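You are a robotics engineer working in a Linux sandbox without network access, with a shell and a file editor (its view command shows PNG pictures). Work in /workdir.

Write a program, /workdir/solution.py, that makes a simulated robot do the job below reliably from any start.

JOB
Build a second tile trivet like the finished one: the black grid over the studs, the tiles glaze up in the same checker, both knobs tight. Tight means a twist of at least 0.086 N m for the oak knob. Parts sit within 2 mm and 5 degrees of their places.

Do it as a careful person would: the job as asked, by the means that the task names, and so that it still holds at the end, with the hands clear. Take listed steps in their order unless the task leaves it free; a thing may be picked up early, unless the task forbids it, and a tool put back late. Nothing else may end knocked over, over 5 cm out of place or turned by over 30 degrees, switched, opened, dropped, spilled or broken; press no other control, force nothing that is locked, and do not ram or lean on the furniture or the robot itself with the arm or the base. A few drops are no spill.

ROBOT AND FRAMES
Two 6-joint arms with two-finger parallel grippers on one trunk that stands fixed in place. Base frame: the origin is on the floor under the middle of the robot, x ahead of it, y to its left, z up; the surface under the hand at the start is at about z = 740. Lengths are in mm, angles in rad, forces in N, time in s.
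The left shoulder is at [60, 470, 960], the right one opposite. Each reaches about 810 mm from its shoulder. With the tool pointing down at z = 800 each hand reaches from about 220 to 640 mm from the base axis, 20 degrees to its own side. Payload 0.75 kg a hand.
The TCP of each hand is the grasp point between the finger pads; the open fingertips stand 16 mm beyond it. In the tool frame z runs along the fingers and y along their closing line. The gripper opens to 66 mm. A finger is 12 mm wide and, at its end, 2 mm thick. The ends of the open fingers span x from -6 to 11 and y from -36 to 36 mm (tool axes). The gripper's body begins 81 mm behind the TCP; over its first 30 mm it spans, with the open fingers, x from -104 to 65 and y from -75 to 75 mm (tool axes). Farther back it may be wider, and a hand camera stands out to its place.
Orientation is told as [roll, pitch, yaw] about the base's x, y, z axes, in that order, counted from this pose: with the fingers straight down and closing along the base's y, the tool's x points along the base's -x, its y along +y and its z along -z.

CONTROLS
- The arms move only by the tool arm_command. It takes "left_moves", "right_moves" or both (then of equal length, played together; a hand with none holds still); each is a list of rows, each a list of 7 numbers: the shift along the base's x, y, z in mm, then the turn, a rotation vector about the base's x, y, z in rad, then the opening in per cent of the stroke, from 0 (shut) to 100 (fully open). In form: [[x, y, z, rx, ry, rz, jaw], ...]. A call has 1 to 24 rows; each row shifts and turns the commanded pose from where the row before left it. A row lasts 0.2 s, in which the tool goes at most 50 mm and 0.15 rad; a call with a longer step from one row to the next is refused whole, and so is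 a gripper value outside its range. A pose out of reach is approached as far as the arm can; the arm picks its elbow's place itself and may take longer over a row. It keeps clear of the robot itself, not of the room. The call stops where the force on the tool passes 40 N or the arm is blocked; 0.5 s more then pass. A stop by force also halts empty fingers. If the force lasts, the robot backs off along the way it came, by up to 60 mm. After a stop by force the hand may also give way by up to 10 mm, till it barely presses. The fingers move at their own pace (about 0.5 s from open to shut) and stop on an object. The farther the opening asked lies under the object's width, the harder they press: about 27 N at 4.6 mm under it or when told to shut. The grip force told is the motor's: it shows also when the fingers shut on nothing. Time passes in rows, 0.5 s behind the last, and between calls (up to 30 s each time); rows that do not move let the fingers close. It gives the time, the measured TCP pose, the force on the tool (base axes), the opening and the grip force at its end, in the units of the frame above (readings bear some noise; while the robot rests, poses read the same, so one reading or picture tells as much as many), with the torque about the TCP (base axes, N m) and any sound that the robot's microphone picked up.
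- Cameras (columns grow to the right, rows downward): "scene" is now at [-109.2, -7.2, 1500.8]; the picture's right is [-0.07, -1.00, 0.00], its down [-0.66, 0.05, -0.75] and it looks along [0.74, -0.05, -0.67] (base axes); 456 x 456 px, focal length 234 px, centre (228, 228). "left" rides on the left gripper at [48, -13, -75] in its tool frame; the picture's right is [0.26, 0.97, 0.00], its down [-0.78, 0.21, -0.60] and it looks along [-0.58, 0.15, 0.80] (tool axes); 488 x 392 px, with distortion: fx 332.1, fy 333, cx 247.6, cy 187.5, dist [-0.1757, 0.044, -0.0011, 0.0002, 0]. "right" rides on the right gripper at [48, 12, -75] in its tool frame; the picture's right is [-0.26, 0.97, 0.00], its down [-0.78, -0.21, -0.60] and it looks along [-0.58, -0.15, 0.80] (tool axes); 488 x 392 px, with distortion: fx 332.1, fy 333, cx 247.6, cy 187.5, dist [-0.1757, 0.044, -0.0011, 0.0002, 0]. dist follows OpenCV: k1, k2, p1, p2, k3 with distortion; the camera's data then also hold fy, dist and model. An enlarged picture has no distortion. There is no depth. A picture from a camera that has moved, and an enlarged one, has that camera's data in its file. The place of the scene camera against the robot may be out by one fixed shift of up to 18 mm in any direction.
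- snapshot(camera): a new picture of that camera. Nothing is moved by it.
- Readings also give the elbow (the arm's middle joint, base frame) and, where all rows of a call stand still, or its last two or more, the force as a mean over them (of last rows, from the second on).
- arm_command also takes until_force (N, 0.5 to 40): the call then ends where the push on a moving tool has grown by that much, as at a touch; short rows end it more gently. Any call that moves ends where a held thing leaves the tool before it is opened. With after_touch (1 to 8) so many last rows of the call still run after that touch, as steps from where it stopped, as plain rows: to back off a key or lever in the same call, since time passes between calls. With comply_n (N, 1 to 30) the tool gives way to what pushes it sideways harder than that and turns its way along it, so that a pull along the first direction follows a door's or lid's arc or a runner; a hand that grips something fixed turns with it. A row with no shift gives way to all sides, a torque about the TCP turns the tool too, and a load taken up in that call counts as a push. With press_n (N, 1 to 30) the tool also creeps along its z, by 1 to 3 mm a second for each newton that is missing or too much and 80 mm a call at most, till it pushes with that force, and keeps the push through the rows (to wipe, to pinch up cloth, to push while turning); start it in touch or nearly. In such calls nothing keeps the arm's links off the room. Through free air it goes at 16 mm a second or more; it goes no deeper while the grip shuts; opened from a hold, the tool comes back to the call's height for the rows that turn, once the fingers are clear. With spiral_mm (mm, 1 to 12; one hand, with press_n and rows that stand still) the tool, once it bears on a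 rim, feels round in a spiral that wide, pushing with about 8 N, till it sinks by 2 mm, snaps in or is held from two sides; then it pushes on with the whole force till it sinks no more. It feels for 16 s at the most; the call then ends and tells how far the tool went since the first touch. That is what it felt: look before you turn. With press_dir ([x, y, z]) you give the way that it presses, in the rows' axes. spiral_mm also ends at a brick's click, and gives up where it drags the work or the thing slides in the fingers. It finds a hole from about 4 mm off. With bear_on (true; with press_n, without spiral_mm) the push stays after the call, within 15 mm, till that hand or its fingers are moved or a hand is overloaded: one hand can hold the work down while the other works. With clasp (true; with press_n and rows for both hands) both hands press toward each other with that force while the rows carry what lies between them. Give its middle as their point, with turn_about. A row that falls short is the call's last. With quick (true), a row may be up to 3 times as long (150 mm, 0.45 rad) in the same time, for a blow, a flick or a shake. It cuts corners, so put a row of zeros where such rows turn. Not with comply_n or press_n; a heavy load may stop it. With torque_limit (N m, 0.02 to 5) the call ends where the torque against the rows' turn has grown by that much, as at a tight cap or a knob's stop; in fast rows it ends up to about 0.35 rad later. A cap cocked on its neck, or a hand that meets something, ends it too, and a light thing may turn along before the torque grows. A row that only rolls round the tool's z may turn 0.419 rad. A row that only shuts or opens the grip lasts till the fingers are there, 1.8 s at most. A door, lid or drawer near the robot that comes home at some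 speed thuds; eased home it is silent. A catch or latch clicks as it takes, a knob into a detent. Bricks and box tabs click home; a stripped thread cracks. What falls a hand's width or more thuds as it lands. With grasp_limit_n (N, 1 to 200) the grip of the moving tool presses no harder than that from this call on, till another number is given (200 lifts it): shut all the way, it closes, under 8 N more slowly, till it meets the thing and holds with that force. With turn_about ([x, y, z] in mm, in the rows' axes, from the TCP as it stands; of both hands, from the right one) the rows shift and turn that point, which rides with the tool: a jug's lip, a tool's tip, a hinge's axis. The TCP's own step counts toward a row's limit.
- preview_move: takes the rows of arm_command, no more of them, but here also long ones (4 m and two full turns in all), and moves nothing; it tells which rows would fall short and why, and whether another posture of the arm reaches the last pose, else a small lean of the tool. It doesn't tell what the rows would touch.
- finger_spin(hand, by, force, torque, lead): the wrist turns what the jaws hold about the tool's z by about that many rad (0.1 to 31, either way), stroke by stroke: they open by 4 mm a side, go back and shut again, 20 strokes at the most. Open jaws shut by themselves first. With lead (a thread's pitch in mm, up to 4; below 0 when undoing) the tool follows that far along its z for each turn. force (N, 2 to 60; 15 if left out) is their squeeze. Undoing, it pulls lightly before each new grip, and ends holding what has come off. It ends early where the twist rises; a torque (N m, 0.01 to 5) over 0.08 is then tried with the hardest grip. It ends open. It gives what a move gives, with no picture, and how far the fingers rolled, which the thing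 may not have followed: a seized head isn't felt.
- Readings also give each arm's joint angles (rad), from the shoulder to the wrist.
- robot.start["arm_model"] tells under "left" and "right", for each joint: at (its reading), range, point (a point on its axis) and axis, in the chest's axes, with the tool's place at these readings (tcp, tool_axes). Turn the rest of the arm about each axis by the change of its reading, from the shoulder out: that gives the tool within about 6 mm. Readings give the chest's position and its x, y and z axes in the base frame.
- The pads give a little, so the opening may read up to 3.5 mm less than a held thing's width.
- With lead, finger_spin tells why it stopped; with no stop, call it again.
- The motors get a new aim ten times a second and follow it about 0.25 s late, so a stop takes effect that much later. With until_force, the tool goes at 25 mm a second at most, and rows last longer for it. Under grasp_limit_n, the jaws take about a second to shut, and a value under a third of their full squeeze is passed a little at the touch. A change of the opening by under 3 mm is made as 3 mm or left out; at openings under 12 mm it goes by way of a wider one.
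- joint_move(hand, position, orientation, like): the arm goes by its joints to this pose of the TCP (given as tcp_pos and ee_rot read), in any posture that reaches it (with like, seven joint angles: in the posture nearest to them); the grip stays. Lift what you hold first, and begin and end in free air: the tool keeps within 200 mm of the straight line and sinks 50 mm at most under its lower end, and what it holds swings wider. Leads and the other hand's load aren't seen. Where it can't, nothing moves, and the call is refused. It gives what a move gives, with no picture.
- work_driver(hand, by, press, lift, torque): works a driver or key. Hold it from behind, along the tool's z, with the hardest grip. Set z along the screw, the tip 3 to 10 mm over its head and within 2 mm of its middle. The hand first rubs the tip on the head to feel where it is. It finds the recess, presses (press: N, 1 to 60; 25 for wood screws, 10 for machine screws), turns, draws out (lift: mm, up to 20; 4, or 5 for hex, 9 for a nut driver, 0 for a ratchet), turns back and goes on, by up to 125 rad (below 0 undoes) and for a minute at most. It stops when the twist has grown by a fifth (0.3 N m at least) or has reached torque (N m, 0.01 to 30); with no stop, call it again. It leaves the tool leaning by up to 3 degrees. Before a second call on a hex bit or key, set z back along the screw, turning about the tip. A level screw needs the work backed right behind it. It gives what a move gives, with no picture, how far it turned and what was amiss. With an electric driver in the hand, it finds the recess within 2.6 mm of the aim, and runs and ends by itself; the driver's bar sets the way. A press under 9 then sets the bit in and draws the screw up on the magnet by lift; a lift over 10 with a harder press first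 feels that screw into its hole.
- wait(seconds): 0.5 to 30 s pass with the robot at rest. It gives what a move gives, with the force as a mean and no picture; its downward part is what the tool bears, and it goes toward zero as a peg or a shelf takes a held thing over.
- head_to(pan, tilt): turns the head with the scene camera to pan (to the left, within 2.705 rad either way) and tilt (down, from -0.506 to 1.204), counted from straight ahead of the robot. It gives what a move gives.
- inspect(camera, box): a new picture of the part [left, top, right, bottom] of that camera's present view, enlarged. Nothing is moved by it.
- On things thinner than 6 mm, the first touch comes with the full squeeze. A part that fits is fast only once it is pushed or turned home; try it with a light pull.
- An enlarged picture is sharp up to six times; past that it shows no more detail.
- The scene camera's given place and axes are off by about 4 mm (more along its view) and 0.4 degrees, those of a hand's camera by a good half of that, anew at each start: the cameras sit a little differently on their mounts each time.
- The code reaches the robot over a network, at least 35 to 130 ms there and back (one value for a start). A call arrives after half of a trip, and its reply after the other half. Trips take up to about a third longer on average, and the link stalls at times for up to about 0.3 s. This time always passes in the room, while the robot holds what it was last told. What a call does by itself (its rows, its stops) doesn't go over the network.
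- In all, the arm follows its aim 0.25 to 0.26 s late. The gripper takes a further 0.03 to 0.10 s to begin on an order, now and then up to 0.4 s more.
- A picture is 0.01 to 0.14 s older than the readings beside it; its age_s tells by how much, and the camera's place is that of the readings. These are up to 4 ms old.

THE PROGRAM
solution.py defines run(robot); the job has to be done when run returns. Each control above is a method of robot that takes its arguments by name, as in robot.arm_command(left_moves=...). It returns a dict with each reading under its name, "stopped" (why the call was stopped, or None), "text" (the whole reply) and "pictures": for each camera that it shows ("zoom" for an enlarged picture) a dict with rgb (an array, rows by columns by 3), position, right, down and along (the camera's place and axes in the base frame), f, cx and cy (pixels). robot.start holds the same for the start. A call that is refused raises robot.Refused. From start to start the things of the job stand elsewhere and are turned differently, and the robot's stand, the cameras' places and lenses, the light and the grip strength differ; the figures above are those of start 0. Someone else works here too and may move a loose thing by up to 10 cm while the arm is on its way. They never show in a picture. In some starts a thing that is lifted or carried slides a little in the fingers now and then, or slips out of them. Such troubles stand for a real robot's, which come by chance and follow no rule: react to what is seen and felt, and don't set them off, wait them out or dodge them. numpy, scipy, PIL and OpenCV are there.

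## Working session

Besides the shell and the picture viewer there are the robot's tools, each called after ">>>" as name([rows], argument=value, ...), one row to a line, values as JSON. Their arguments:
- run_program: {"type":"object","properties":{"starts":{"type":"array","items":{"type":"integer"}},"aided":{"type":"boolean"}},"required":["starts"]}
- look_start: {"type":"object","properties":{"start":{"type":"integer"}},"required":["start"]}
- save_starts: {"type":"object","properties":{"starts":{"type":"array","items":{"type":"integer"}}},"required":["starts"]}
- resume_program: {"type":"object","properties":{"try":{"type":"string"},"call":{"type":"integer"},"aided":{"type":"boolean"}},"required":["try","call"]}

Start 0 reads:
clock: 0.0
left_tcp_pos: [442.8, 278.4, 995.3]
left_ee_rot: [0.005, 0.014, -0.002]
left_ft_force: [-0.2, 0.4, -0.2]
left_moment: [0.0, 0.01, 0.02]
left_width: 65.9
left_gripper_force: 0.1
left_joint angles: [0.464, 0.257, 0.0, 1.449, 0.002, 1.452, 0.461]
left_elbow: [179.9, 409.9, 1234.9]
right_tcp_pos: [337.5, -99.3, 978.5]
right_ee_rot: [-0.012, 0.012, 0.004]
right_ft_force: [-0.9, 0.0, -1.0]
right_moment: [-0.04, 0.01, 0.02]
right_width: 65.9
right_gripper_force: 0.0
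right_joint angles: [0.927, 0.387, 0.0, 1.306, 0.003, 1.464, 0.922]
right_elbow: [161.0, -335.1, 1215.1]
chest position: [-0.0, -0.2, 959.9]
chest axes: [[1.0, 0.0, 0.0], [0.0, 1.0, 0.0], [0.0, 0.0, 1.0]]
head pan, tilt: [-0.073, 0.73]
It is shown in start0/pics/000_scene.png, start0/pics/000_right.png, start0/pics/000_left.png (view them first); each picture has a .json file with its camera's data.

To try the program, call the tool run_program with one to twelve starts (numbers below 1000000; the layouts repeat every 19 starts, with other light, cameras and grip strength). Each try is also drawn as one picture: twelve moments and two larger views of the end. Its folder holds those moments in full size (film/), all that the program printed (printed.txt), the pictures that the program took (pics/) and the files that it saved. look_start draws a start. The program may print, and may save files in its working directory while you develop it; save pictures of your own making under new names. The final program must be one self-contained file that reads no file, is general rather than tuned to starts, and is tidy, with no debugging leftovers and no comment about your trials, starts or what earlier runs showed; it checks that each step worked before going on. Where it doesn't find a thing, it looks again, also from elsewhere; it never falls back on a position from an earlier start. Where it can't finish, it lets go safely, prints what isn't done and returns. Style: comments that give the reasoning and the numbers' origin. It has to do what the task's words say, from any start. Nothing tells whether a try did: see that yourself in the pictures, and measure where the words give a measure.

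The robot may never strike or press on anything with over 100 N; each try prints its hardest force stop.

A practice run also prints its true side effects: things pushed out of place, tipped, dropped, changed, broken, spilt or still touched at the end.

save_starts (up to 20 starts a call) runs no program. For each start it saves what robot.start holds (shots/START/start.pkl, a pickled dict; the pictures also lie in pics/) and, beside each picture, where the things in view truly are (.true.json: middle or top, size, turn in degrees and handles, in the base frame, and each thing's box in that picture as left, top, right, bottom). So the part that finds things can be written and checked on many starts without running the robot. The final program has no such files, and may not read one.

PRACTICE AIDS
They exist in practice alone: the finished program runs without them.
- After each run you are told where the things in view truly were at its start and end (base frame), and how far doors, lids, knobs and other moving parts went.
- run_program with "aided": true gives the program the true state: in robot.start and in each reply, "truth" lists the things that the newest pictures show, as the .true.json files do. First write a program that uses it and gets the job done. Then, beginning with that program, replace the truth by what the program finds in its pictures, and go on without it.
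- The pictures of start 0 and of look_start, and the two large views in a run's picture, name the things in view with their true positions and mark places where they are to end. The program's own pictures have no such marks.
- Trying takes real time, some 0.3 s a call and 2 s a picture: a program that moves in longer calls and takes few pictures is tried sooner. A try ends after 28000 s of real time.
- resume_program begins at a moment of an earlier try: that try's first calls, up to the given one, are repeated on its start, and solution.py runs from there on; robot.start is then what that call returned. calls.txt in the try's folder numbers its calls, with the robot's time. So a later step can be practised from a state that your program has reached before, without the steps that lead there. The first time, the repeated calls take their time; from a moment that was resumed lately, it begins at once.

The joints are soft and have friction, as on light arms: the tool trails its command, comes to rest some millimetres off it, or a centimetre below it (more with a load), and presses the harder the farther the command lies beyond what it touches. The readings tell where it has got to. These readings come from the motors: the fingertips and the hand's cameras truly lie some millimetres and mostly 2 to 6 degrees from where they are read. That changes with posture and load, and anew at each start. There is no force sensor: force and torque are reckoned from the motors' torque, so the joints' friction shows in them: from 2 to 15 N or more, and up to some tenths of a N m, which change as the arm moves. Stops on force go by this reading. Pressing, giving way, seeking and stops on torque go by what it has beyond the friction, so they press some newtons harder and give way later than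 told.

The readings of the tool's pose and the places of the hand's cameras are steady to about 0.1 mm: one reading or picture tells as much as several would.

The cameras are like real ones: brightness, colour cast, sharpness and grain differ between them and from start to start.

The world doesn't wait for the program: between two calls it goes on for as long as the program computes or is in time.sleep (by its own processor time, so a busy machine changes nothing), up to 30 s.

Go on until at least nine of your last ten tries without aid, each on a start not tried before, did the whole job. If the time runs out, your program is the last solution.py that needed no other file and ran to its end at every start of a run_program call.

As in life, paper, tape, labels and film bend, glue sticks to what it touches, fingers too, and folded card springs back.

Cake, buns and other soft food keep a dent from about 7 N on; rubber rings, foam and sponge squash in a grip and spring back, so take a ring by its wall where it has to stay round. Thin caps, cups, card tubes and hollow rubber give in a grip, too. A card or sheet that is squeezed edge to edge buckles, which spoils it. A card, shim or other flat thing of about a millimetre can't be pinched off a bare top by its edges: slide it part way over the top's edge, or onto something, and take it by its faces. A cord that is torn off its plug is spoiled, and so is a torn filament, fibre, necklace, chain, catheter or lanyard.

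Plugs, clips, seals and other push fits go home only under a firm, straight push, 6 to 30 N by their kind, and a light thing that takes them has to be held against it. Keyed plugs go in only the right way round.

```bash
cd /workdir; ls -laR . | head -50; for f in start0/pics/*.json; do echo $f; cat $f; echo; done; nproc; free -g; python3 -c "import cv2, scipy, numpy; print(cv2.__version__, scipy.__version__, numpy.__version__)"
```

```text
.:
total 16
drwxr-xr-x  4 agent agent 4096 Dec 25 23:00 .
drwxr-xr-x 22 root  root  4096 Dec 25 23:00 ..
drwxr-xr-x  2 agent agent 4096 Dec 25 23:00 pics
drwxr-xr-x  3 agent agent 4096 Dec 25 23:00 start0

./pics:
total 8
drwxr-xr-x 2 agent agent 4096 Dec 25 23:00 .
drwxr-xr-x 4 agent agent 4096 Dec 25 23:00 ..

./start0:
total 12
drwxr-xr-x 3 agent agent 4096 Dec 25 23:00 .
drwxr-xr-x 4 agent agent 4096 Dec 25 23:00 ..
drwxr-xr-x 2 agent agent 4096 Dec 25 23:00 pics

./start0/pics:
total 804
drwxr-xr-x 2 agent agent   4096 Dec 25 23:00 .
drwxr-xr-x 3 agent agent   4096 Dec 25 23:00 ..
-rw-r--r-- 1 agent agent    271 Jan  1  1970 000_left.json
-rw-r--r-- 1 agent agent 249478 Jan  1  1970 000_left.png
-rw-r--r-- 1 agent agent    274 Jan  1  1970 000_right.json
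-rw-r--r-- 1 agent agent 222297 Jan  1  1970 000_right.png
-rw-r--r-- 1 agent agent    197 Jan  1  1970 000_scene.json
-rw-r--r-- 1 agent agent 323753 Jan  1  1970 000_scene.png
start0/pics/000_left.json
{"position": [396.2, 265.4, 1070.9], "right": [-0.2546, 0.967, 0.01], "down": [0.7846, 0.2006, 0.5867], "along": [0.5653, 0.1572, -0.8098], "f": 332.1, "cx": 247.6, "cy": 187.5, "fy": 333.0, "dist": [-0.1757, 0.044, -0.0011, 0.0002, 0], "model": "radial", "age_s": 0.041}
start0/pics/000_right.json
{"position": [291.0, -85.8, 1054.1], "right": [0.2512, 0.9678, -0.0131], "down": [0.7834, -0.1953, 0.59], "along": [0.5686, -0.1584, -0.8073], "f": 332.1, "cx": 247.6, "cy": 187.5, "fy": 333.0, "dist": [-0.1757, 0.044, -0.0011, 0.0002, 0], "model": "radial", "age_s": 0.042}
start0/pics/000_scene.json
{"position": [-109.2, -7.2, 1500.8], "right": [-0.0737, -0.9973, 0.0], "down": [-0.6648, 0.0491, -0.7454], "along": [0.7434, -0.0549, -0.6666], "f": 234.5, "cx": 228.0, "cy": 228.0, "age_s": 0.021}
2
               total        used        free      shared  buff/cache   available
Mem:               3           0           3           0           0           3
Swap:              0           0           0
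4.12.0 1.16.1 2.3.5
```

View /workdir/start0/pics/000_scene.png

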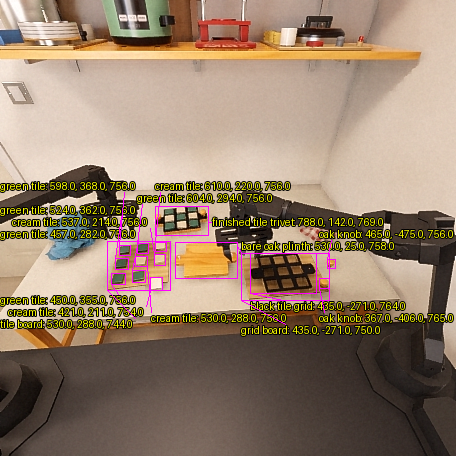

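View /workdir/start0/pics/000_right.png

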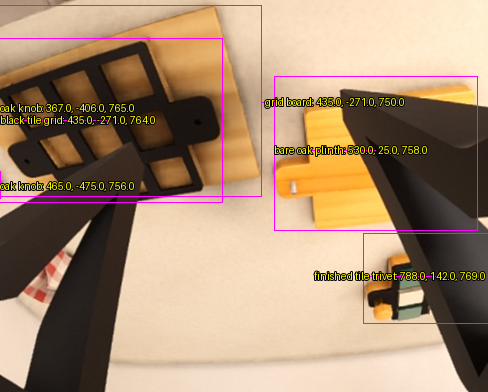

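View /workdir/start0/pics/000_left.png

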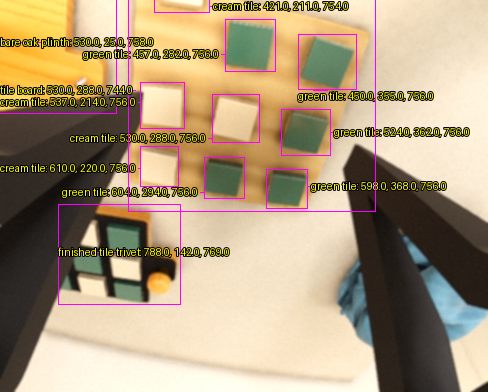

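>>> save_starts(starts=[0,1,2,3,4,5,6,7,8,9,10,11,12,13,14,15,16,17,18])

```text
shots/0: start.pkl, pics/000_scene.true.json, pics/000_right.true.json, pics/000_left.true.json
shots/1: start.pkl, pics/000_scene.true.json, pics/000_right.true.json, pics/000_left.true.json
shots/2: start.pkl, pics/000_scene.true.json, pics/000_right.true.json, pics/000_left.true.json
shots/3: start.pkl, pics/000_scene.true.json, pics/000_right.true.json, pics/000_left.true.json
shots/4: start.pkl, pics/000_scene.true.json, pics/000_right.true.json, pics/000_left.true.json
shots/5: start.pkl, pics/000_scene.true.json, pics/000_right.true.json, pics/000_left.true.json
shots/6: start.pkl, pics/000_scene.true.json, pics/000_right.true.json, pics/000_left.true.json
shots/7: start.pkl, pics/000_scene.true.json, pics/000_right.true.json, pics/000_left.true.json
shots/8: start.pkl, pics/000_scene.true.json, pics/000_right.true.json, pics/000_left.true.json
shots/9: start.pkl, pics/000_scene.true.json, pics/000_right.true.json, pics/000_left.true.json
shots/10: start.pkl, pics/000_scene.true.json, pics/000_right.true.json, pics/000_left.true.json
shots/11: start.pkl, pics/000_scene.true.json, pics/000_right.true.json, pics/000_left.true.json
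shots/12: start.pkl, pics/000_scene.true.json, pics/000_right.true.json, pics/000_left.true.json
shots/13: start.pkl, pics/000_scene.true.json, pics/000_right.true.json, pics/000_left.true.json
shots/14: start.pkl, pics/000_scene.true.json, pics/000_right.true.json, pics/000_left.true.json
shots/15: start.pkl, pics/000_scene.true.json, pics/000_right.true.json, pics/000_left.true.json
shots/16: start.pkl, pics/000_scene.true.json, pics/000_right.true.json, pics/000_left.true.json
shots/17: start.pkl, pics/000_scene.true.json, pics/000_right.true.json, pics/000_left.true.json
shots/18: start.pkl, pics/000_scene.true.json, pics/000_right.true.json, pics/000_left.true.json
```

```bash
cd /workdir; ls -R shots/0; cat shots/0/pics/000_scene.true.json; echo; python3 -c "
import pickle
d=pickle.load(open('shots/0/start.pkl','rb'))
for k,v in d.items():
    if k=='pictures':
        for c,p in v.items(): print(c,{a:(b if a!='rgb' else b.shape) for a,b in p.items()})
    else: print(k,':',v)
"
```

```text
shots/0:
pics
start.pkl

shots/0/pics:
000_left.json
000_left.png
000_left.true.json
000_right.json
000_right.png
000_right.true.json
000_scene.json
000_scene.png
000_scene.true.json
{"time_s": 0.0, "things": [{"name": "bare oak plinth", "centre": [530.0, 25.0, 758.0], "size": [250.0, 172.0, 37.0], "yaw": -90.0, "tilt": 0, "foot_top_z": [740.0, 777.0], "box": [175, 242, 237, 278]}, {"name": "black tile grid", "centre": [435.0, -271.0, 764.0], "size": [250.0, 172.0, 6.0], "yaw": -88.0, "tilt": 0, "foot_top_z": [761.0, 767.0], "box": [250, 253, 316, 293]}, {"name": "green tile", "centre": [450.0, 355.0, 756.0], "size": [40.0, 40.0, 14.0], "yaw": -89.0, "tilt": 0, "foot_top_z": [749.0, 763.0], "box": [111, 273, 125, 284]}, {"name": "cream tile", "centre": [421.0, 211.0, 754.0], "size":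 [40.0, 40.0, 14.0], "yaw": -174.0, "tilt": 23, "foot_top_z": [740.0, 768.0], "box": [150, 277, 162, 290]}, {"name": "green tile", "centre": [457.0, 282.0, 756.0], "size": [40.0, 40.0, 14.0], "yaw": -82.0, "tilt": 0, "foot_top_z": [749.0, 763.0], "box": [132, 270, 145, 282]}, {"name": "cream tile", "centre": [537.0, 214.0, 756.0], "size": [40.0, 40.0, 14.0], "yaw": -81.0, "tilt": 0, "foot_top_z": [749.0, 763.0], "box": [154, 254, 165, 265]}, {"name": "green tile", "centre": [524.0, 362.0, 756.0], "size": [40.0, 40.0, 14.0], "yaw": -86.0, "tilt": 0, "foot_top_z": [749.0, 763.0], "box": [115, 258, 128, 269]}, {"name": "cream tile", "centre": [530.0, 288.0, 756.0], "size": [40.0, 40.0, 14.0], "yaw": -88.0, "tilt": 0, "foot_top_z": [749.0, 763.0], "box": [135, 256, 147, 266]}, {"name": "green tile", "centre": [604.0, 294.0, 756.0], "size": [40.0, 40.0, 14.0], "yaw": -85.0, "tilt": 0, "foot_top_z": [749.0, 763.0], "box": [137, 243, 148, 253]}, {"name": "cream tile", "centre": [610.0, 220.0, 756.0], "size": [40.0, 40.0, 14.0], "yaw": -87.0, "tilt": 0, "foot_top_z": [749.0, 763.0], "box": [155, 242, 166, 251]}, {"name": "green tile", "centre": [598.0, 368.0, 756.0], "size": [40.0, 40.0, 14.0], "yaw": -83.0, "tilt": 0, "foot_top_z": [749.0, 763.0], "box": [119, 245, 130, 255]}, {"name": "oak knob", "centre": [367.0, -406.0, 765.0], "size": [30.0, 30.0, 33.0], "yaw": -88.0, "tilt": 0, "foot_top_z": [749.0, 782.0], "box": [319, 278, 329, 288]}, {"name": "oak knob", "centre": [465.0, -475.0, 756.0], "size": [30.0, 30.0, 33.0], "yaw": -131.0, "tilt": 0, "foot_top_z": [740.0, 773.0], "box": [327, 259, 335, 268]}, {"name": "tile board", "centre": [530.0, 288.0, 744.0], "size": [220.0, 220.0, 9.0], "yaw": -85.0, "tilt": 0, "foot_top_z": [740.0, 749.0], "box": [107, 241, 170, 290]}, {"name":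 "grid board", "centre": [435.0, -271.0, 750.0], "size": [300.0, 190.0, 21.0], "yaw": -88.0, "tilt": 0, "foot_top_z": [740.0, 761.0], "box": [241, 253, 329, 300]}, {"name": "finished tile trivet", "centre": [788.0, 142.0, 769.0], "size": [250.0, 172.0, 58.0], "yaw": -84.0, "tilt": 0, "foot_top_z": [740.0, 798.0], "box": [155, 206, 208, 235]}]}
stopped : None
text : clock: 0.0
left_tcp_pos: [442.8, 278.4, 995.3]
left_ee_rot: [0.005, 0.014, -0.002]
left_ft_force: [-0.2, 0.4, -0.2]
left_moment: [0.0, 0.01, 0.02]
left_width: 65.9
left_gripper_force: 0.1
left_joint angles: [0.464, 0.257, 0.0, 1.449, 0.002, 1.452, 0.461]
left_elbow: [179.9, 409.9, 1234.9]
right_tcp_pos: [337.5, -99.3, 978.5]
right_ee_rot: [-0.012, 0.012, 0.004]
right_ft_force: [-0.9, 0.0, -1.0]
right_moment: [-0.04, 0.01, 0.02]
right_width: 65.9
right_gripper_force: 0.0
right_joint angles: [0.927, 0.387, 0.0, 1.306, 0.003, 1.464, 0.922]
right_elbow: [161.0, -335.1, 1215.1]
chest position: [-0.0, -0.2, 959.9]
chest axes: [[1.0, 0.0, 0.0], [0.0, 1.0, 0.0], [0.0, 0.0, 1.0]]
head pan, tilt: [-0.073, 0.73]
clock : 0.0
left_tcp_pos : [442.8, 278.4, 995.3]
left_ee_rot : [0.005, 0.014, -0.002]
left_ft_force : [-0.2, 0.4, -0.2]
left_moment : [0.0, 0.01, 0.02]
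left_width : 65.9
left_gripper_force : 0.1
left_joint angles : [0.464, 0.257, 0.0, 1.449, 0.002, 1.452, 0.461]
left_elbow : [179.9, 409.9, 1234.9]
right_tcp_pos : [337.5, -99.3, 978.5]
right_ee_rot : [-0.012, 0.012, 0.004]
right_ft_force : [-0.9, 0.0, -1.0]
right_moment : [-0.04, 0.01, 0.02]
right_width : 65.9
right_gripper_force : 0.0
right_joint angles : [0.927, 0.387, 0.0, 1.306, 0.003, 1.464, 0.922]
right_elbow : [161.0, -335.1, 1215.1]
chest position : [-0.0, -0.2, 959.9]
chest axes : [[1.0, 0.0, 0.0], [0.0, 1.0, 0.0], [0.0, 0.0, 1.0]]
head pan, tilt : [-0.073, 0.73]
scene {'position': array([-109.2,   -7.2, 1500.8]), 'right': array([-0.0737, -0.9973,  0.    ]), 'down': array([-0.6648,  0.0491, -0.7454]), 'along': array([ 0.7434, -0.0549, -0.6666]), 'f': 234.5, 'cx': 228.0, 'cy': 228.0, 'age_s': 0.021, 'rgb': (456, 456, 3)}
right {'position': array([ 291. ,  -85.8, 1054.1]), 'right': array([ 0.2512,  0.9678, -0.0131]), 'down': array([ 0.7834, -0.1953,  0.59  ]), 'along': array([ 0.5686, -0.1584, -0.8073]), 'f': 332.1, 'cx': 247.6, 'cy': 187.5, 'fy': 333.0, 'dist': array([-0.1757,  0.044 , -0.0011,  0.0002,  0.    ]), 'model': 'radial', 'age_s': 0.042, 'rgb': (392, 488, 3)}
left {'position': array([ 396.2,  265.4, 1070.9]), 'right': array([-0.2546,  0.967 ,  0.01  ]), 'down': array([0.7846, 0.2006, 0.5867]), 'along': array([ 0.5653,  0.1572, -0.8098]), 'f': 332.1, 'cx': 247.6, 'cy': 187.5, 'fy': 333.0, 'dist': array([-0.1757,  0.044 , -0.0011,  0.0002,  0.    ]), 'model': 'radial', 'age_s': 0.041, 'rgb': (392, 488, 3)}
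arm_model : {'left': {'at': [0.46356, 0.25691, 0.0, 1.44827, 0.00192, 1.45264, 0.46042], 'range': [[-3.05433, 3.05433], [-1.81514, 1.22173], [0.0, 0.0], [0.03491, 3.10669], [-3.05433, 3.05433], [-1.8326, 2.19911], [-3.05433, 3.05433]], 'point': [[60.0, 470.0, -48.1], [60.0, 470.0, 0.0], [60.0, 470.0, 0.0], [179.7, 410.2, 275.0], [357.0, 321.6, 248.2], [445.6, 277.3, 234.8], [444.0, 277.8, 130.1]], 'axis': [[0.0, 0.0, -1.0], [0.4471, 0.8945, 0.0], [0.0, 0.0, 0.0], [0.4471, 0.8945, 0.0], [-0.8864, 0.443, 0.134], [0.4468, 0.8946, -0.0019], [0.0153, -0.0055, 0.9999]], 'slides': [False, False, False, False, False, False, False], 'tcp': [442.7, 278.4, 35.1], 'tool_axes': [[-0.9999, 0.002, 0.0145], [0.0021, 1.0, 0.0055], [-0.0145, 0.0055, -0.9999]]}, 'right': {'at': [0.92729, 0.38834, 0.0, 1.30568, 0.00279, 1.46398, 0.92188], 'range': [[-3.05433, 3.05433], [-1.81514, 1.22173], [0.0, 0.0], [0.03491, 3.10669], [-3.05433, 3.05433], [-1.8326, 2.19911], [-3.05433, 3.05433]], 'point': [[60.0, -470.0, -48.0], [60.0, -470.0, 0.0], [60.0, -470.0, 0.0], [161.2, -335.0, 255.1], [280.3, -176.2, 230.6], [339.8, -96.9, 218.3], [338.6, -98.1, 113.5]], 'axis': [[0.0, 0.0, 1.0], [-0.8, 0.6, 0.0], [0.0, 0.0, 0.0], [-0.8, 0.6, 0.0], [0.5954, 0.794, -0.1229], [-0.7998, 0.6002, 0.0028], [-0.0121, -0.0114, -0.9999]], 'slides': [False, False, False, False, False, False, False], 'tcp': [337.5, -99.1, 18.5], 'tool_axes': [[-0.9999, -0.0043, 0.0114], [-0.0044, 0.9999, -0.0114], [-0.0113, -0.0114, -0.9999]]}}
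```

```bash
cd /workdir; cat > tools_list.py <<'E'
import json,pickle,sys
for s in range(19):
    t=json.load(open(f'shots/{s}/pics/000_scene.true.json'))['things']
    d=pickle.load(open(f'shots/{s}/start.pkl','rb'))
    print('==',s,d['left_tcp_pos'],d['right_tcp_pos'],d['head pan, tilt'],d['pictures']['scene']['position'],d['pictures']['scene']['f'],d['pictures']['scene']['rgb'].shape,d['pictures']['left']['f'],d['pictures']['left']['rgb'].shape)
    for x in t: print('   ',x['name'],x['centre'],x['size'],x['yaw'],x['tilt'],x['foot_top_z'])
E
python3 tools_list.py
```

```text
== 0 [442.8, 278.4, 995.3] [337.5, -99.3, 978.5] [-0.073, 0.73] [-109.2   -7.2 1500.8] 234.5 (456, 456, 3) 332.1 (392, 488, 3)
    bare oak plinth [530.0, 25.0, 758.0] [250.0, 172.0, 37.0] -90.0 0 [740.0, 777.0]
    black tile grid [435.0, -271.0, 764.0] [250.0, 172.0, 6.0] -88.0 0 [761.0, 767.0]
    green tile [450.0, 355.0, 756.0] [40.0, 40.0, 14.0] -89.0 0 [749.0, 763.0]
    cream tile [421.0, 211.0, 754.0] [40.0, 40.0, 14.0] -174.0 23 [740.0, 768.0]
    green tile [457.0, 282.0, 756.0] [40.0, 40.0, 14.0] -82.0 0 [749.0, 763.0]
    cream tile [537.0, 214.0, 756.0] [40.0, 40.0, 14.0] -81.0 0 [749.0, 763.0]
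    green tile [524.0, 362.0, 756.0] [40.0, 40.0, 14.0] -86.0 0 [749.0, 763.0]
    cream tile [530.0, 288.0, 756.0] [40.0, 40.0, 14.0] -88.0 0 [749.0, 763.0]
    green tile [604.0, 294.0, 756.0] [40.0, 40.0, 14.0] -85.0 0 [749.0, 763.0]
    cream tile [610.0, 220.0, 756.0] [40.0, 40.0, 14.0] -87.0 0 [749.0, 763.0]
    green tile [598.0, 368.0, 756.0] [40.0, 40.0, 14.0] -83.0 0 [749.0, 763.0]
    oak knob [367.0, -406.0, 765.0] [30.0, 30.0, 33.0] -88.0 0 [749.0, 782.0]
    oak knob [465.0, -475.0, 756.0] [30.0, 30.0, 33.0] -131.0 0 [740.0, 773.0]
    tile board [530.0, 288.0, 744.0] [220.0, 220.0, 9.0] -85.0 0 [740.0, 749.0]
    grid board [435.0, -271.0, 750.0] [300.0, 190.0, 21.0] -88.0 0 [740.0, 761.0]
    finished tile trivet [788.0, 142.0, 769.0] [250.0, 172.0, 58.0] -84.0 0 [740.0, 798.0]
== 1 [349.3, 228.9, 1046.1] [345.3, -71.3, 1032.2] [-0.127, 0.885] [-119.2  -11.3 1486.4] 187.3 (456, 456, 3) 332.1 (392, 488, 3)
    bare oak plinth [480.0, 20.0, 758.0] [250.0, 172.0, 37.0] -98.0 0 [740.0, 777.0]
    black tile grid [476.0, -300.0, 764.0] [250.0, 172.0, 6.0] -89.0 0 [761.0, 767.0]
    green tile [426.0, 379.0, 756.0] [40.0, 40.0, 14.0] -94.0 0 [749.0, 763.0]
    cream tile [426.0, 231.0, 756.0] [40.0, 40.0, 14.0] -89.0 0 [749.0, 763.0]
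    green tile [426.0, 305.0, 756.0] [40.0, 40.0, 14.0] -87.0 0 [749.0, 763.0]
    cream tile [500.0, 231.0, 756.0] [40.0, 40.0, 14.0] -86.0 0 [749.0, 763.0]
    green tile [500.0, 379.0, 756.0] [40.0, 40.0, 14.0] -91.0 0 [749.0, 763.0]
    cream tile [500.0, 305.0, 756.0] [40.0, 40.0, 14.0] -93.0 0 [749.0, 763.0]
    green tile [589.0, 306.0, 756.0] [40.0, 40.0, 14.0] -7.0 0 [749.0, 763.0]
    cream tile [574.0, 231.0, 756.0] [40.0, 40.0, 14.0] -92.0 0 [749.0, 763.0]
    green tile [574.0, 379.0, 756.0] [40.0, 40.0, 14.0] -88.0 0 [749.0, 763.0]
    oak knob [405.0, -433.0, 765.0] [30.0, 30.0, 33.0] -89.0 0 [749.0, 782.0]
    oak knob [340.0, -455.0, 756.0] [30.0, 30.0, 33.0] 175.0 0 [740.0, 773.0]
    tile board [500.0, 305.0, 744.0] [220.0, 220.0, 9.0] -90.0 0 [740.0, 749.0]
    grid board [476.0, -300.0, 750.0] [300.0, 190.0, 21.0] -89.0 0 [740.0, 761.0]
== 2 [276.5, 81.5, 1059.1] [264.3, -116.1, 1068.8] [-0.154, 1.0] [-127.8  -12.2 1476.6] 200.9 (456, 456, 3) 332.1 (392, 488, 3)
    bare oak plinth [494.0, -73.0, 758.0] [250.0, 172.0, 37.0] -89.0 0 [740.0, 777.0]
    black tile grid [385.0, -376.0, 764.0] [250.0, 172.0, 6.0] -89.0 0 [761.0, 767.0]
    green tile [355.0, 258.0, 756.0] [40.0, 40.0, 14.0] 30.0 0 [749.0, 763.0]
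    cream tile [342.0, 105.0, 755.0] [40.0, 40.0, 14.0] 83.0 22 [739.0, 770.0]
    green tile [380.0, 187.0, 756.0] [40.0, 40.0, 14.0] -85.0 0 [749.0, 763.0]
    cream tile [456.0, 115.0, 756.0] [40.0, 40.0, 14.0] -84.0 0 [749.0, 763.0]
    green tile [452.0, 263.0, 756.0] [40.0, 40.0, 14.0] -89.0 0 [749.0, 763.0]
    cream tile [454.0, 189.0, 756.0] [40.0, 40.0, 14.0] -91.0 0 [749.0, 763.0]
    green tile [528.0, 191.0, 756.0] [40.0, 40.0, 14.0] -88.0 0 [749.0, 763.0]
    cream tile [557.0, 127.0, 756.0] [40.0, 40.0, 14.0] 73.0 0 [749.0, 763.0]
    green tile [526.0, 265.0, 756.0] [40.0, 40.0, 14.0] -86.0 0 [749.0, 763.0]
    oak knob [314.0, -509.0, 765.0] [30.0, 30.0, 33.0] -89.0 0 [749.0, 782.0]
    oak knob [477.0, -572.0, 756.0] [30.0, 30.0, 33.0] 93.0 0 [740.0, 773.0]
    tile board [454.0, 189.0, 744.0] [220.0, 220.0, 9.0] -88.0 0 [740.0, 749.0]
    grid board [385.0, -376.0, 750.0] [300.0, 190.0, 21.0] -89.0 0 [740.0, 761.0]
== 3 [332.7, 116.4, 976.8] [324.5, -139.1, 1042.0] [-0.131, 1.005] [-128.   -10.4 1476.2] 180.9 (456, 456, 3) 332.1 (392, 488, 3)
    bare oak plinth [432.0, -78.0, 758.0] [250.0, 172.0, 37.0] 135.0 0 [740.0, 777.0]
    black tile grid [419.0, -399.0, 764.0] [250.0, 172.0, 6.0] -92.0 0 [761.0, 767.0]
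    green tile [366.0, 272.0, 756.0] [40.0, 40.0, 14.0] -94.0 0 [749.0, 763.0]
    cream tile [366.0, 124.0, 756.0] [40.0, 40.0, 14.0] -89.0 0 [749.0, 763.0]
    green tile [366.0, 198.0, 756.0] [40.0, 40.0, 14.0] -87.0 0 [749.0, 763.0]
    cream tile [440.0, 124.0, 756.0] [40.0, 40.0, 14.0] -86.0 0 [749.0, 763.0]
    green tile [440.0, 272.0, 756.0] [40.0, 40.0, 14.0] -91.0 0 [749.0, 763.0]
    cream tile [440.0, 198.0, 756.0] [40.0, 40.0, 14.0] -93.0 0 [749.0, 763.0]
    green tile [514.0, 199.0, 756.0] [40.0, 40.0, 14.0] -90.0 0 [749.0, 763.0]
    cream tile [514.0, 125.0, 756.0] [40.0, 40.0, 14.0] -92.0 0 [749.0, 763.0]
    green tile [514.0, 273.0, 756.0] [40.0, 40.0, 14.0] -88.0 0 [749.0, 763.0]
    oak knob [352.0, -564.0, 756.0] [30.0, 30.0, 33.0] -106.0 0 [740.0, 773.0]
    oak knob [452.0, -570.0, 756.0] [30.0, 30.0, 33.0] 17.0 0 [740.0, 773.0]
    tile board [440.0, 198.0, 744.0] [220.0, 220.0, 9.0] -90.0 0 [740.0, 749.0]
    grid board [419.0, -399.0, 750.0] [300.0, 190.0, 21.0] -92.0 0 [740.0, 761.0]
== 4 [325.1, 138.3, 1038.3] [340.4, -90.1, 1012.8] [-0.073, 1.035] [-130.    -5.7 1473.8] 171.3 (456, 456, 3) 332.1 (392, 488, 3)
    bare oak plinth [473.0, -17.0, 758.0] [250.0, 172.0, 37.0] -38.0 0 [740.0, 777.0]
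    black tile grid [433.0, -329.0, 764.0] [250.0, 172.0, 6.0] -90.0 0 [761.0, 767.0]
    green tile [389.0, 334.0, 756.0] [40.0, 40.0, 14.0] -92.0 0 [749.0, 763.0]
    cream tile [381.0, 186.0, 756.0] [40.0, 40.0, 14.0] -169.0 0 [749.0, 763.0]
    green tile [392.0, 260.0, 756.0] [40.0, 40.0, 14.0] -85.0 0 [749.0, 763.0]
    cream tile [470.0, 189.0, 756.0] [40.0, 40.0, 14.0] -84.0 0 [749.0, 763.0]
    green tile [463.0, 337.0, 756.0] [40.0, 40.0, 14.0] -89.0 0 [749.0, 763.0]
    cream tile [466.0, 263.0, 756.0] [40.0, 40.0, 14.0] -91.0 0 [749.0, 763.0]
    green tile [540.0, 266.0, 756.0] [40.0, 40.0, 14.0] -88.0 0 [749.0, 763.0]
    cream tile [543.0, 192.0, 756.0] [40.0, 40.0, 14.0] -90.0 0 [749.0, 763.0]
    green tile [537.0, 340.0, 756.0] [40.0, 40.0, 14.0] -86.0 0 [749.0, 763.0]
    oak knob [361.0, -461.0, 765.0] [30.0, 30.0, 33.0] -90.0 0 [749.0, 782.0]
    oak knob [316.0, -521.0, 756.0] [30.0, 30.0, 33.0] 115.0 0 [740.0, 773.0]
    tile board [466.0, 263.0, 744.0] [220.0, 220.0, 9.0] -88.0 0 [740.0, 749.0]
    grid board [433.0, -329.0, 750.0] [300.0, 190.0, 21.0] -90.0 0 [740.0, 761.0]
== 5 [357.9, 215.6, 1065.1] [339.8, -92.7, 1018.1] [-0.089, 1.1] [-135.5   -6.4 1469. ] 190.4 (456, 456, 3) 332.1 (392, 488, 3)
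    bare oak plinth [428.0, 23.0, 758.0] [250.0, 172.0, 37.0] 162.0 0 [740.0, 777.0]
    black tile grid [418.0, -280.0, 764.0] [250.0, 172.0, 6.0] -90.0 0 [761.0, 767.0]
    green tile [341.0, 372.0, 756.0] [40.0, 40.0, 14.0] -30.0 0 [749.0, 763.0]
    cream tile [337.0, 222.0, 755.0] [40.0, 40.0, 14.0] -130.0 19 [739.0, 771.0]
    green tile [372.0, 292.0, 756.0] [40.0, 40.0, 14.0] -83.0 0 [749.0, 763.0]
    cream tile [451.0, 224.0, 756.0] [40.0, 40.0, 14.0] -82.0 0 [749.0, 763.0]
    green tile [440.0, 371.0, 756.0] [40.0, 40.0, 14.0] -87.0 0 [749.0, 763.0]
    cream tile [445.0, 298.0, 756.0] [40.0, 40.0, 14.0] -89.0 0 [749.0, 763.0]
    green tile [519.0, 303.0, 756.0] [40.0, 40.0, 14.0] -86.0 0 [749.0, 763.0]
    cream tile [569.0, 240.0, 753.0] [40.0, 40.0, 14.0] -84.0 20 [740.0, 767.0]
    green tile [514.0, 377.0, 756.0] [40.0, 40.0, 14.0] -84.0 0 [749.0, 763.0]
    oak knob [296.0, -363.0, 756.0] [30.0, 30.0, 33.0] -77.0 0 [740.0, 773.0]
    oak knob [495.0, -450.0, 756.0] [30.0, 30.0, 33.0] 55.0 0 [740.0, 773.0]
    grid board [418.0, -280.0, 750.0] [300.0, 190.0, 21.0] -90.0 0 [740.0, 761.0]
    tile board [445.0, 298.0, 744.0] [220.0, 220.0, 9.0] -86.0 0 [740.0, 749.0]
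== 6 [357.9, 214.1, 1011.4] [283.2, -53.1, 1041.3] [-0.093, 1.094] [-135.    -6.6 1469.3] 196.3 (456, 456, 3) 332.1 (392, 488, 3)
    bare oak plinth [427.0, 39.0, 758.0] [250.0, 172.0, 37.0] 147.0 0 [740.0, 777.0]
    black tile grid [416.0, -273.0, 764.0] [250.0, 172.0, 6.0] -94.0 0 [761.0, 767.0]
    green tile [376.0, 379.0, 756.0] [40.0, 40.0, 14.0] -94.0 0 [749.0, 763.0]
    cream tile [376.0, 231.0, 756.0] [40.0, 40.0, 14.0] -89.0 0 [749.0, 763.0]
    green tile [376.0, 305.0, 756.0] [40.0, 40.0, 14.0] -87.0 0 [749.0, 763.0]
    cream tile [450.0, 231.0, 756.0] [40.0, 40.0, 14.0] -86.0 0 [749.0, 763.0]
    green tile [450.0, 379.0, 756.0] [40.0, 40.0, 14.0] -91.0 0 [749.0, 763.0]
    cream tile [450.0, 305.0, 756.0] [40.0, 40.0, 14.0] -93.0 0 [749.0, 763.0]
    green tile [524.0, 305.0, 756.0] [40.0, 40.0, 14.0] -90.0 0 [749.0, 763.0]
    cream tile [574.0, 242.0, 753.0] [40.0, 40.0, 14.0] -21.0 14 [740.0, 766.0]
    green tile [524.0, 379.0, 756.0] [40.0, 40.0, 14.0] -88.0 0 [749.0, 763.0]
    oak knob [295.0, -434.0, 756.0] [30.0, 30.0, 33.0] -91.0 0 [740.0, 773.0]
    oak knob [400.0, -465.0, 756.0] [30.0, 30.0, 33.0] 80.0 0 [740.0, 773.0]
    tile board [450.0, 305.0, 744.0] [220.0, 220.0, 9.0] -90.0 0 [740.0, 749.0]
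    grid board [416.0, -273.0, 750.0] [300.0, 190.0, 21.0] -94.0 0 [740.0, 761.0]
== 7 [449.7, 350.7, 1042.9] [347.0, -63.0, 1018.9] [0.03, 1.066] [-132.3    2.2 1471.4] 234.9 (456, 456, 3) 332.1 (392, 488, 3)
    bare oak plinth [457.0, 83.0, 758.0] [250.0, 172.0, 37.0] -173.0 0 [740.0, 777.0]
    black tile grid [396.0, -237.0, 764.0] [250.0, 172.0, 6.0] -87.0 0 [761.0, 767.0]
    green tile [338.0, 423.0, 756.0] [40.0, 40.0, 14.0] 169.0 0 [749.0, 763.0]
    cream tile [328.0, 275.0, 753.0] [40.0, 40.0, 14.0] -13.0 17 [740.0, 767.0]
    green tile [360.0, 343.0, 756.0] [40.0, 40.0, 14.0] 1.0 0 [749.0, 763.0]
    cream tile [447.0, 284.0, 756.0] [40.0, 40.0, 14.0] -84.0 0 [749.0, 763.0]
    green tile [443.0, 432.0, 756.0] [40.0, 40.0, 14.0] -89.0 0 [749.0, 763.0]
    cream tile [435.0, 352.0, 756.0] [40.0, 40.0, 14.0] 51.0 0 [749.0, 763.0]
    green tile [519.0, 360.0, 756.0] [40.0, 40.0, 14.0] -88.0 0 [749.0, 763.0]
    cream tile [544.0, 298.0, 756.0] [40.0, 40.0, 14.0] 22.0 0 [749.0, 763.0]
    green tile [517.0, 434.0, 756.0] [40.0, 40.0, 14.0] -86.0 0 [749.0, 763.0]
    oak knob [329.0, -372.0, 765.0] [30.0, 30.0, 33.0] -87.0 0 [749.0, 782.0]
    oak knob [459.0, -403.0, 756.0] [30.0, 30.0, 33.0] 90.0 0 [740.0, 773.0]
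    tile board [445.0, 358.0, 744.0] [220.0, 220.0, 9.0] -88.0 0 [740.0, 749.0]
    grid board [396.0, -237.0, 750.0] [300.0, 190.0, 21.0] -87.0 0 [740.0, 761.0]Traceback (most recent call last):
  File "/workdir/tools_list.py", line 6, in <module>
    for x in t: print('   ',x['name'],x['centre'],x['size'],x['yaw'],x['tilt'],x['foot_top_z'])
                                                  ~^^^^^^^^
KeyError: 'size'
```

```bash
cd /workdir; mkdir -p v; python3 -c "
import pickle,numpy as np,cv2
ims=[]
for s in range(19):
    d=pickle.load(open(f'shots/{s}/start.pkl','rb'))
    im=d['pictures']['scene']['rgb']
    im=cv2.resize(im,(456,456))[150:340,20:436].copy()
    cv2.putText(im,str(s),(5,20),0,0.7,(255,0,0),2)
    ims.append(im)
ims.append(ims[0]*0)
g=np.vstack([np.hstack(ims[i*4:i*4+4]) for i in range(5)])
cv2.imwrite('v/all.png',g[:,:,::-1])
"
```

```text
(no output)
```

View /workdir/v/all.png

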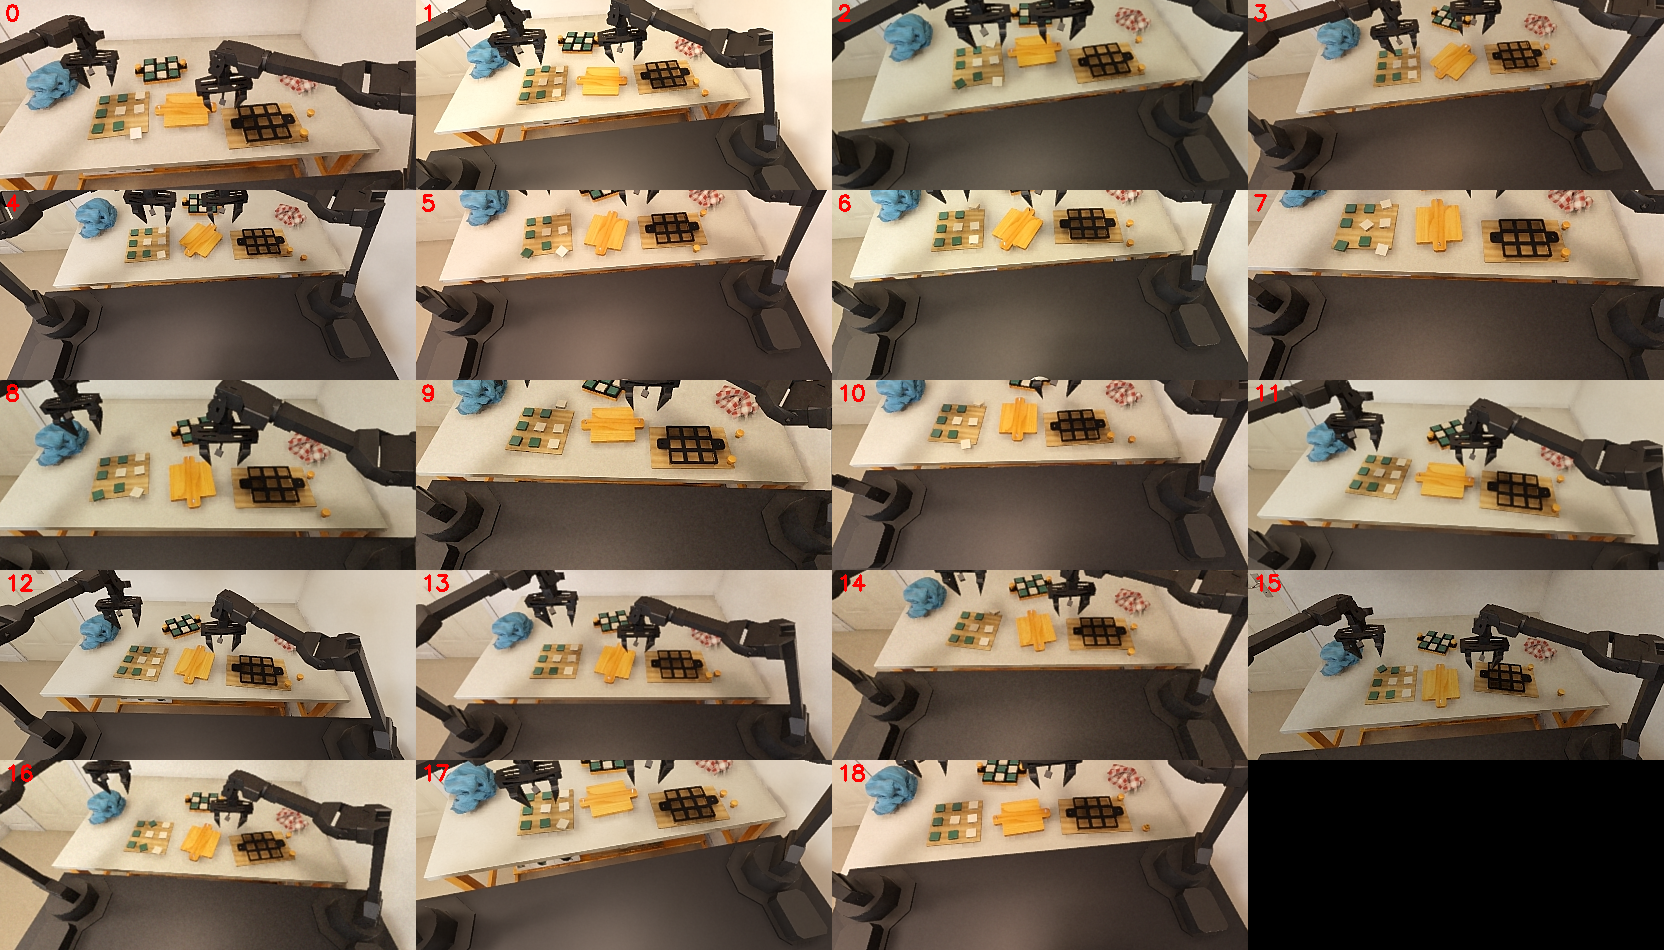

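```bash
cd /workdir; cat > tools_list.py <<'E'
import json,pickle,sys
for s in range(7,19):
    T={}
    for c in ('scene','left','right'):
      for x in json.load(open(f'shots/{s}/pics/000_{c}.true.json'))['things']:
        T[(x['name'],tuple(x.get('centre',[0])))]=x
    print('==',s,end=' ')
    for x in T.values():
        if 'size' not in x: print('\n ??',x); continue
        if 'tile' in x['name'].split()[-1] and x['tilt']==0: continue
        print(x['name'].split()[-1] if 'board' not in x['name'] else x['name'],[int(a) for a in x['centre']],int(x['yaw']),x['tilt'] or '',end='; ')
    print()
E
python3 tools_list.py
```

```text
== 7 plinth [457, 83, 758] -173 ; grid [396, -237, 764] -87 ; tile [328, 275, 753] -13 17; knob [329, -372, 765] -87 ; knob [459, -403, 756] 90 ; tile board [445, 358, 744] -88 ; grid board [396, -237, 750] -87 ; 
 ?? {'name': 'blue t-shirt', 'centre': [648.0, 654.0, 784.0], 'corners': [[560.0, 752.0, 742.0], [549.0, 611.0, 832.0], [758.0, 593.0, 761.0], [741.0, 752.0, 787.0]], 'top_z': 875.0, 'own_corners': [[759.0, 658.0, 743.0], [645.0, 655.0, 741.0], [748.0, 725.0, 741.0], [723.0, 595.0, 741.0]], 'lies_open': 0.12, 'neck': [525.0, 686.0, 743.0]}

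== 8 plinth [446, 62, 758] 9 ; grid [421, -251, 764] -89 ; knob [296, -416, 756] -67 ; knob [466, -414, 756] 169 ; tile board [476, 349, 744] -81 ; grid board [421, -251, 750] -89 ; 
== 9 plinth [484, 72, 758] -86 ; grid [386, -225, 764] -89 ; knob [316, -359, 765] -89 ; knob [444, -422, 756] -172 ; grid board [386, -225, 750] -89 ; tile board [455, 356, 744] -94 ; 
== 10 plinth [470, 74, 758] -2 ; grid [416, -195, 764] -87 ; tile [329, 298, 754] -82 17; tile [561, 271, 755] 66 20; knob [350, -330, 765] -87 ; knob [333, -422, 756] 35 ; tile board [454, 355, 744] -96 ; grid board [416, -195, 750] -87 ; 
== 11 plinth [450, 78, 758] -93 ; grid [408, -225, 764] -95 ; knob [324, -351, 765] -95 ; knob [473, -412, 756] 170 ; grid board [408, -225, 750] -95 ; tile board [465, 361, 744] -96 ; 
== 12 plinth [488, 83, 758] -13 ; grid [446, -226, 764] -94 ; knob [363, -352, 765] -94 ; knob [407, -424, 756] 93 ; tile board [496, 357, 744] -95 ; grid board [446, -226, 750] -94 ; 
== 13 plinth [437, 59, 758] 166 ; grid [415, -240, 764] -90 ; knob [342, -372, 765] -90 ; knob [359, -420, 756] 82 ; grid board [415, -240, 750] -90 ; tile board [450, 355, 744] -90 ; 
== 14 plinth [438, 15, 758] 11 ; grid [415, -290, 764] -90 ; tile [554, 228, 754] 141 16; knob [298, -409, 756] 89 ; knob [441, -461, 756] -152 ; grid board [415, -290, 750] -90 ; tile board [446, 311, 744] -99 ; 
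== 15 plinth [472, 25, 758] 0 ; grid [483, -294, 764] -102 ; knob [369, -524, 756] 155 ; knob [526, -439, 765] -102 ; tile board [500, 255, 744] -90 ; grid board [483, -294, 750] -102 ; 
== 16 plinth [437, 62, 758] -15 ; grid [419, -247, 764] -79 ; knob [373, -391, 765] -79 ; knob [497, -403, 756] -157 ; grid board [419, -247, 750] -79 ; tile board [458, 344, 744] -91 ; 
== 17 plinth [532, -66, 758] -86 ; grid [429, -387, 764] -92 ; knob [391, -572, 756] -144 ; knob [454, -554, 756] 53 ; tile board [519, 197, 744] -94 ; grid board [429, -387, 750] -92 ; 
== 18 plinth [393, 19, 758] -86 ; grid [376, -298, 764] -93 ; knob [278, -497, 756] -13 169; knob [442, -433, 765] -93 ; tile board [400, 305, 744] -90 ; grid board [376, -298, 750] -93 ; 
```

>>> look_start(start=7)

```text
clock: 0.0
left_tcp_pos: [449.7, 350.7, 1042.9]
left_ee_rot: [0.005, 0.012, -0.002]
left_ft_force: [-0.5, -0.1, 1.2]
left_moment: [-0.01, 0.05, -0.02]
left_width: 65.9
left_gripper_force: 0.1
left_joint angles: [0.297, 0.173, 0.0, 1.405, -0.002, 1.576, 0.293]
left_elbow: [166.0, 438.0, 1244.9]
right_tcp_pos: [347.0, -63.0, 1018.9]
right_ee_rot: [-0.016, 0.009, 0.004]
right_ft_force: [-1.2, -0.6, -1.0]
right_moment: [0.02, -0.01, -0.01]
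right_width: 65.9
right_gripper_force: 0.1
right_joint angles: [0.956, 0.531, 0.0, 0.941, 0.0, 1.689, 0.953]
right_elbow: [177.0, -304.0, 1188.9]
chest position: [0.0, 0.1, 960.1]
chest axes: [[1.0, 0.0, 0.0], [0.0, 1.0, 0.0], [0.0, 0.0, 1.0]]
head pan, tilt: [0.03, 1.066]
pictures: runs/002_start7/pics/000_scene.png, runs/002_start7/pics/000_right.png, runs/002_start7/pics/000_left.png
```

View /workdir/runs/002_start7/pics/000_right.png

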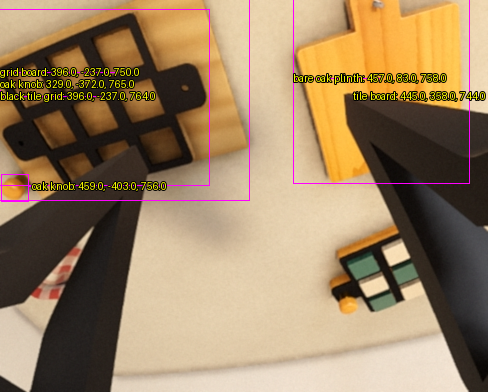

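```bash
cd /workdir; cat shots/18/pics/000_scene.true.json | tr '}' '\n' | grep knob; python3 -c "
import pickle,numpy as np,cv2
ims=[]
for s in (0,3,7,18):
    d=pickle.load(open(f'shots/{s}/start.pkl','rb'))
    for c in ('left','right'):
        im=d['pictures'][c]['rgb'].copy()
        cv2.putText(im,str(s)+c,(5,20),0,0.7,(255,0,0),2)
        ims.append(im)
g=np.vstack([np.hstack(ims[i*4:i*4+4]) for i in range(2)])
cv2.imwrite('v/h.png',g[:,:,::-1])
"
```

```text
, {"name": "oak knob", "centre": [278.0, -497.0, 756.0], "size": [30.0, 30.0, 33.0], "yaw": -13.0, "tilt": 169, "foot_top_z": [736.0, 776.0], "box": [330, 214, 338, 222]
, {"name": "oak knob", "centre": [442.0, -433.0, 765.0], "size": [30.0, 30.0, 33.0], "yaw": -93.0, "tilt": 0, "foot_top_z": [749.0, 782.0], "box": [305, 183, 313, 191]
```

View /workdir/v/h.png

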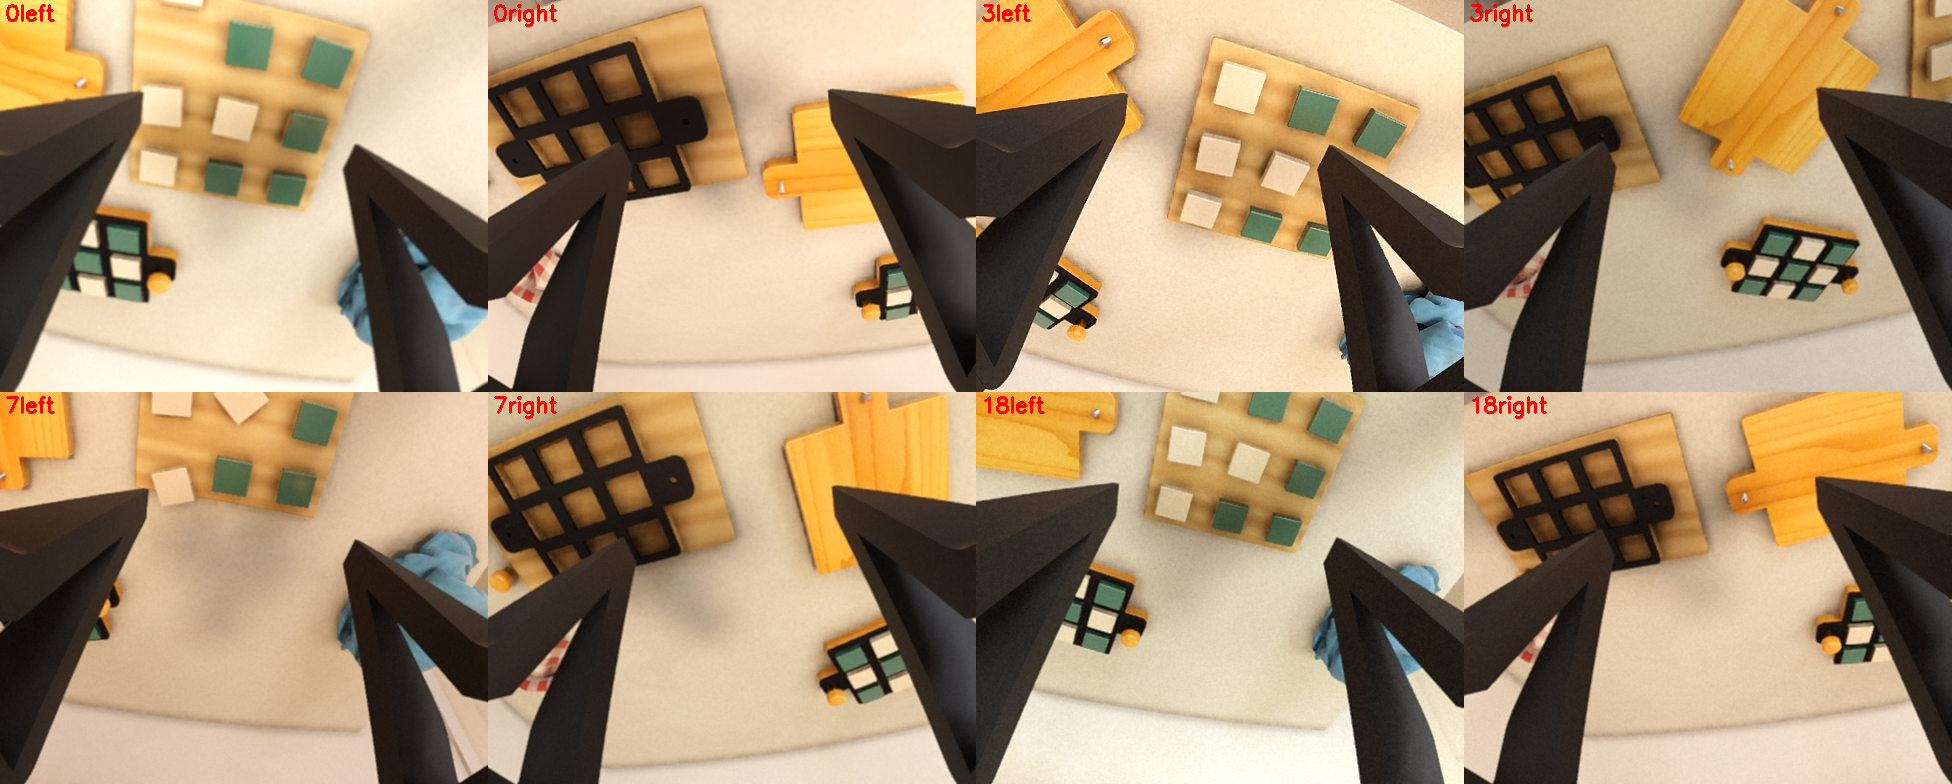

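```bash
cd /workdir; cat > solution.py <<'E'
import numpy as np, cv2, pickle
def proj(p,X):
    d=np.array(X)-p['position']
    z=d@p['along']
    return p['cx']+p['f']*(d@p['right'])/z, p['cy']+p['f']*(d@p['down'])/z
def run(robot):
    s=robot.start
    print(s.keys())
    print(s['truth'])
    r=robot.arm_command(left_moves=[[-10,30,10,0,0,0,100]]*6,right_moves=[[-5,-45,15,0,0,0,100]]*6)
    print(r['text']); print(r.keys(), r['pictures'].keys())
    r=robot.snapshot(camera='scene')
    print(r['text'])
    p=r['pictures']['scene']
    for t in r['truth']:
        if t['name'] in ('bare oak plinth','black tile grid','finished tile trivet','oak knob','tile board'):
            u,v=proj(p,t['centre'])
            h=38 if t['name']!='oak knob' else 15
            q=robot.inspect(camera='scene',box=[int(u-h),int(v-h),int(u+h),int(v+h)])
            z=q['pictures']['zoom']
            print(t['name'],z['rgb'].shape,{k:v for k,v in z.items() if k!='rgb'},q['clock'])
    print(q['text'])
E
```

```text
(no output)
```

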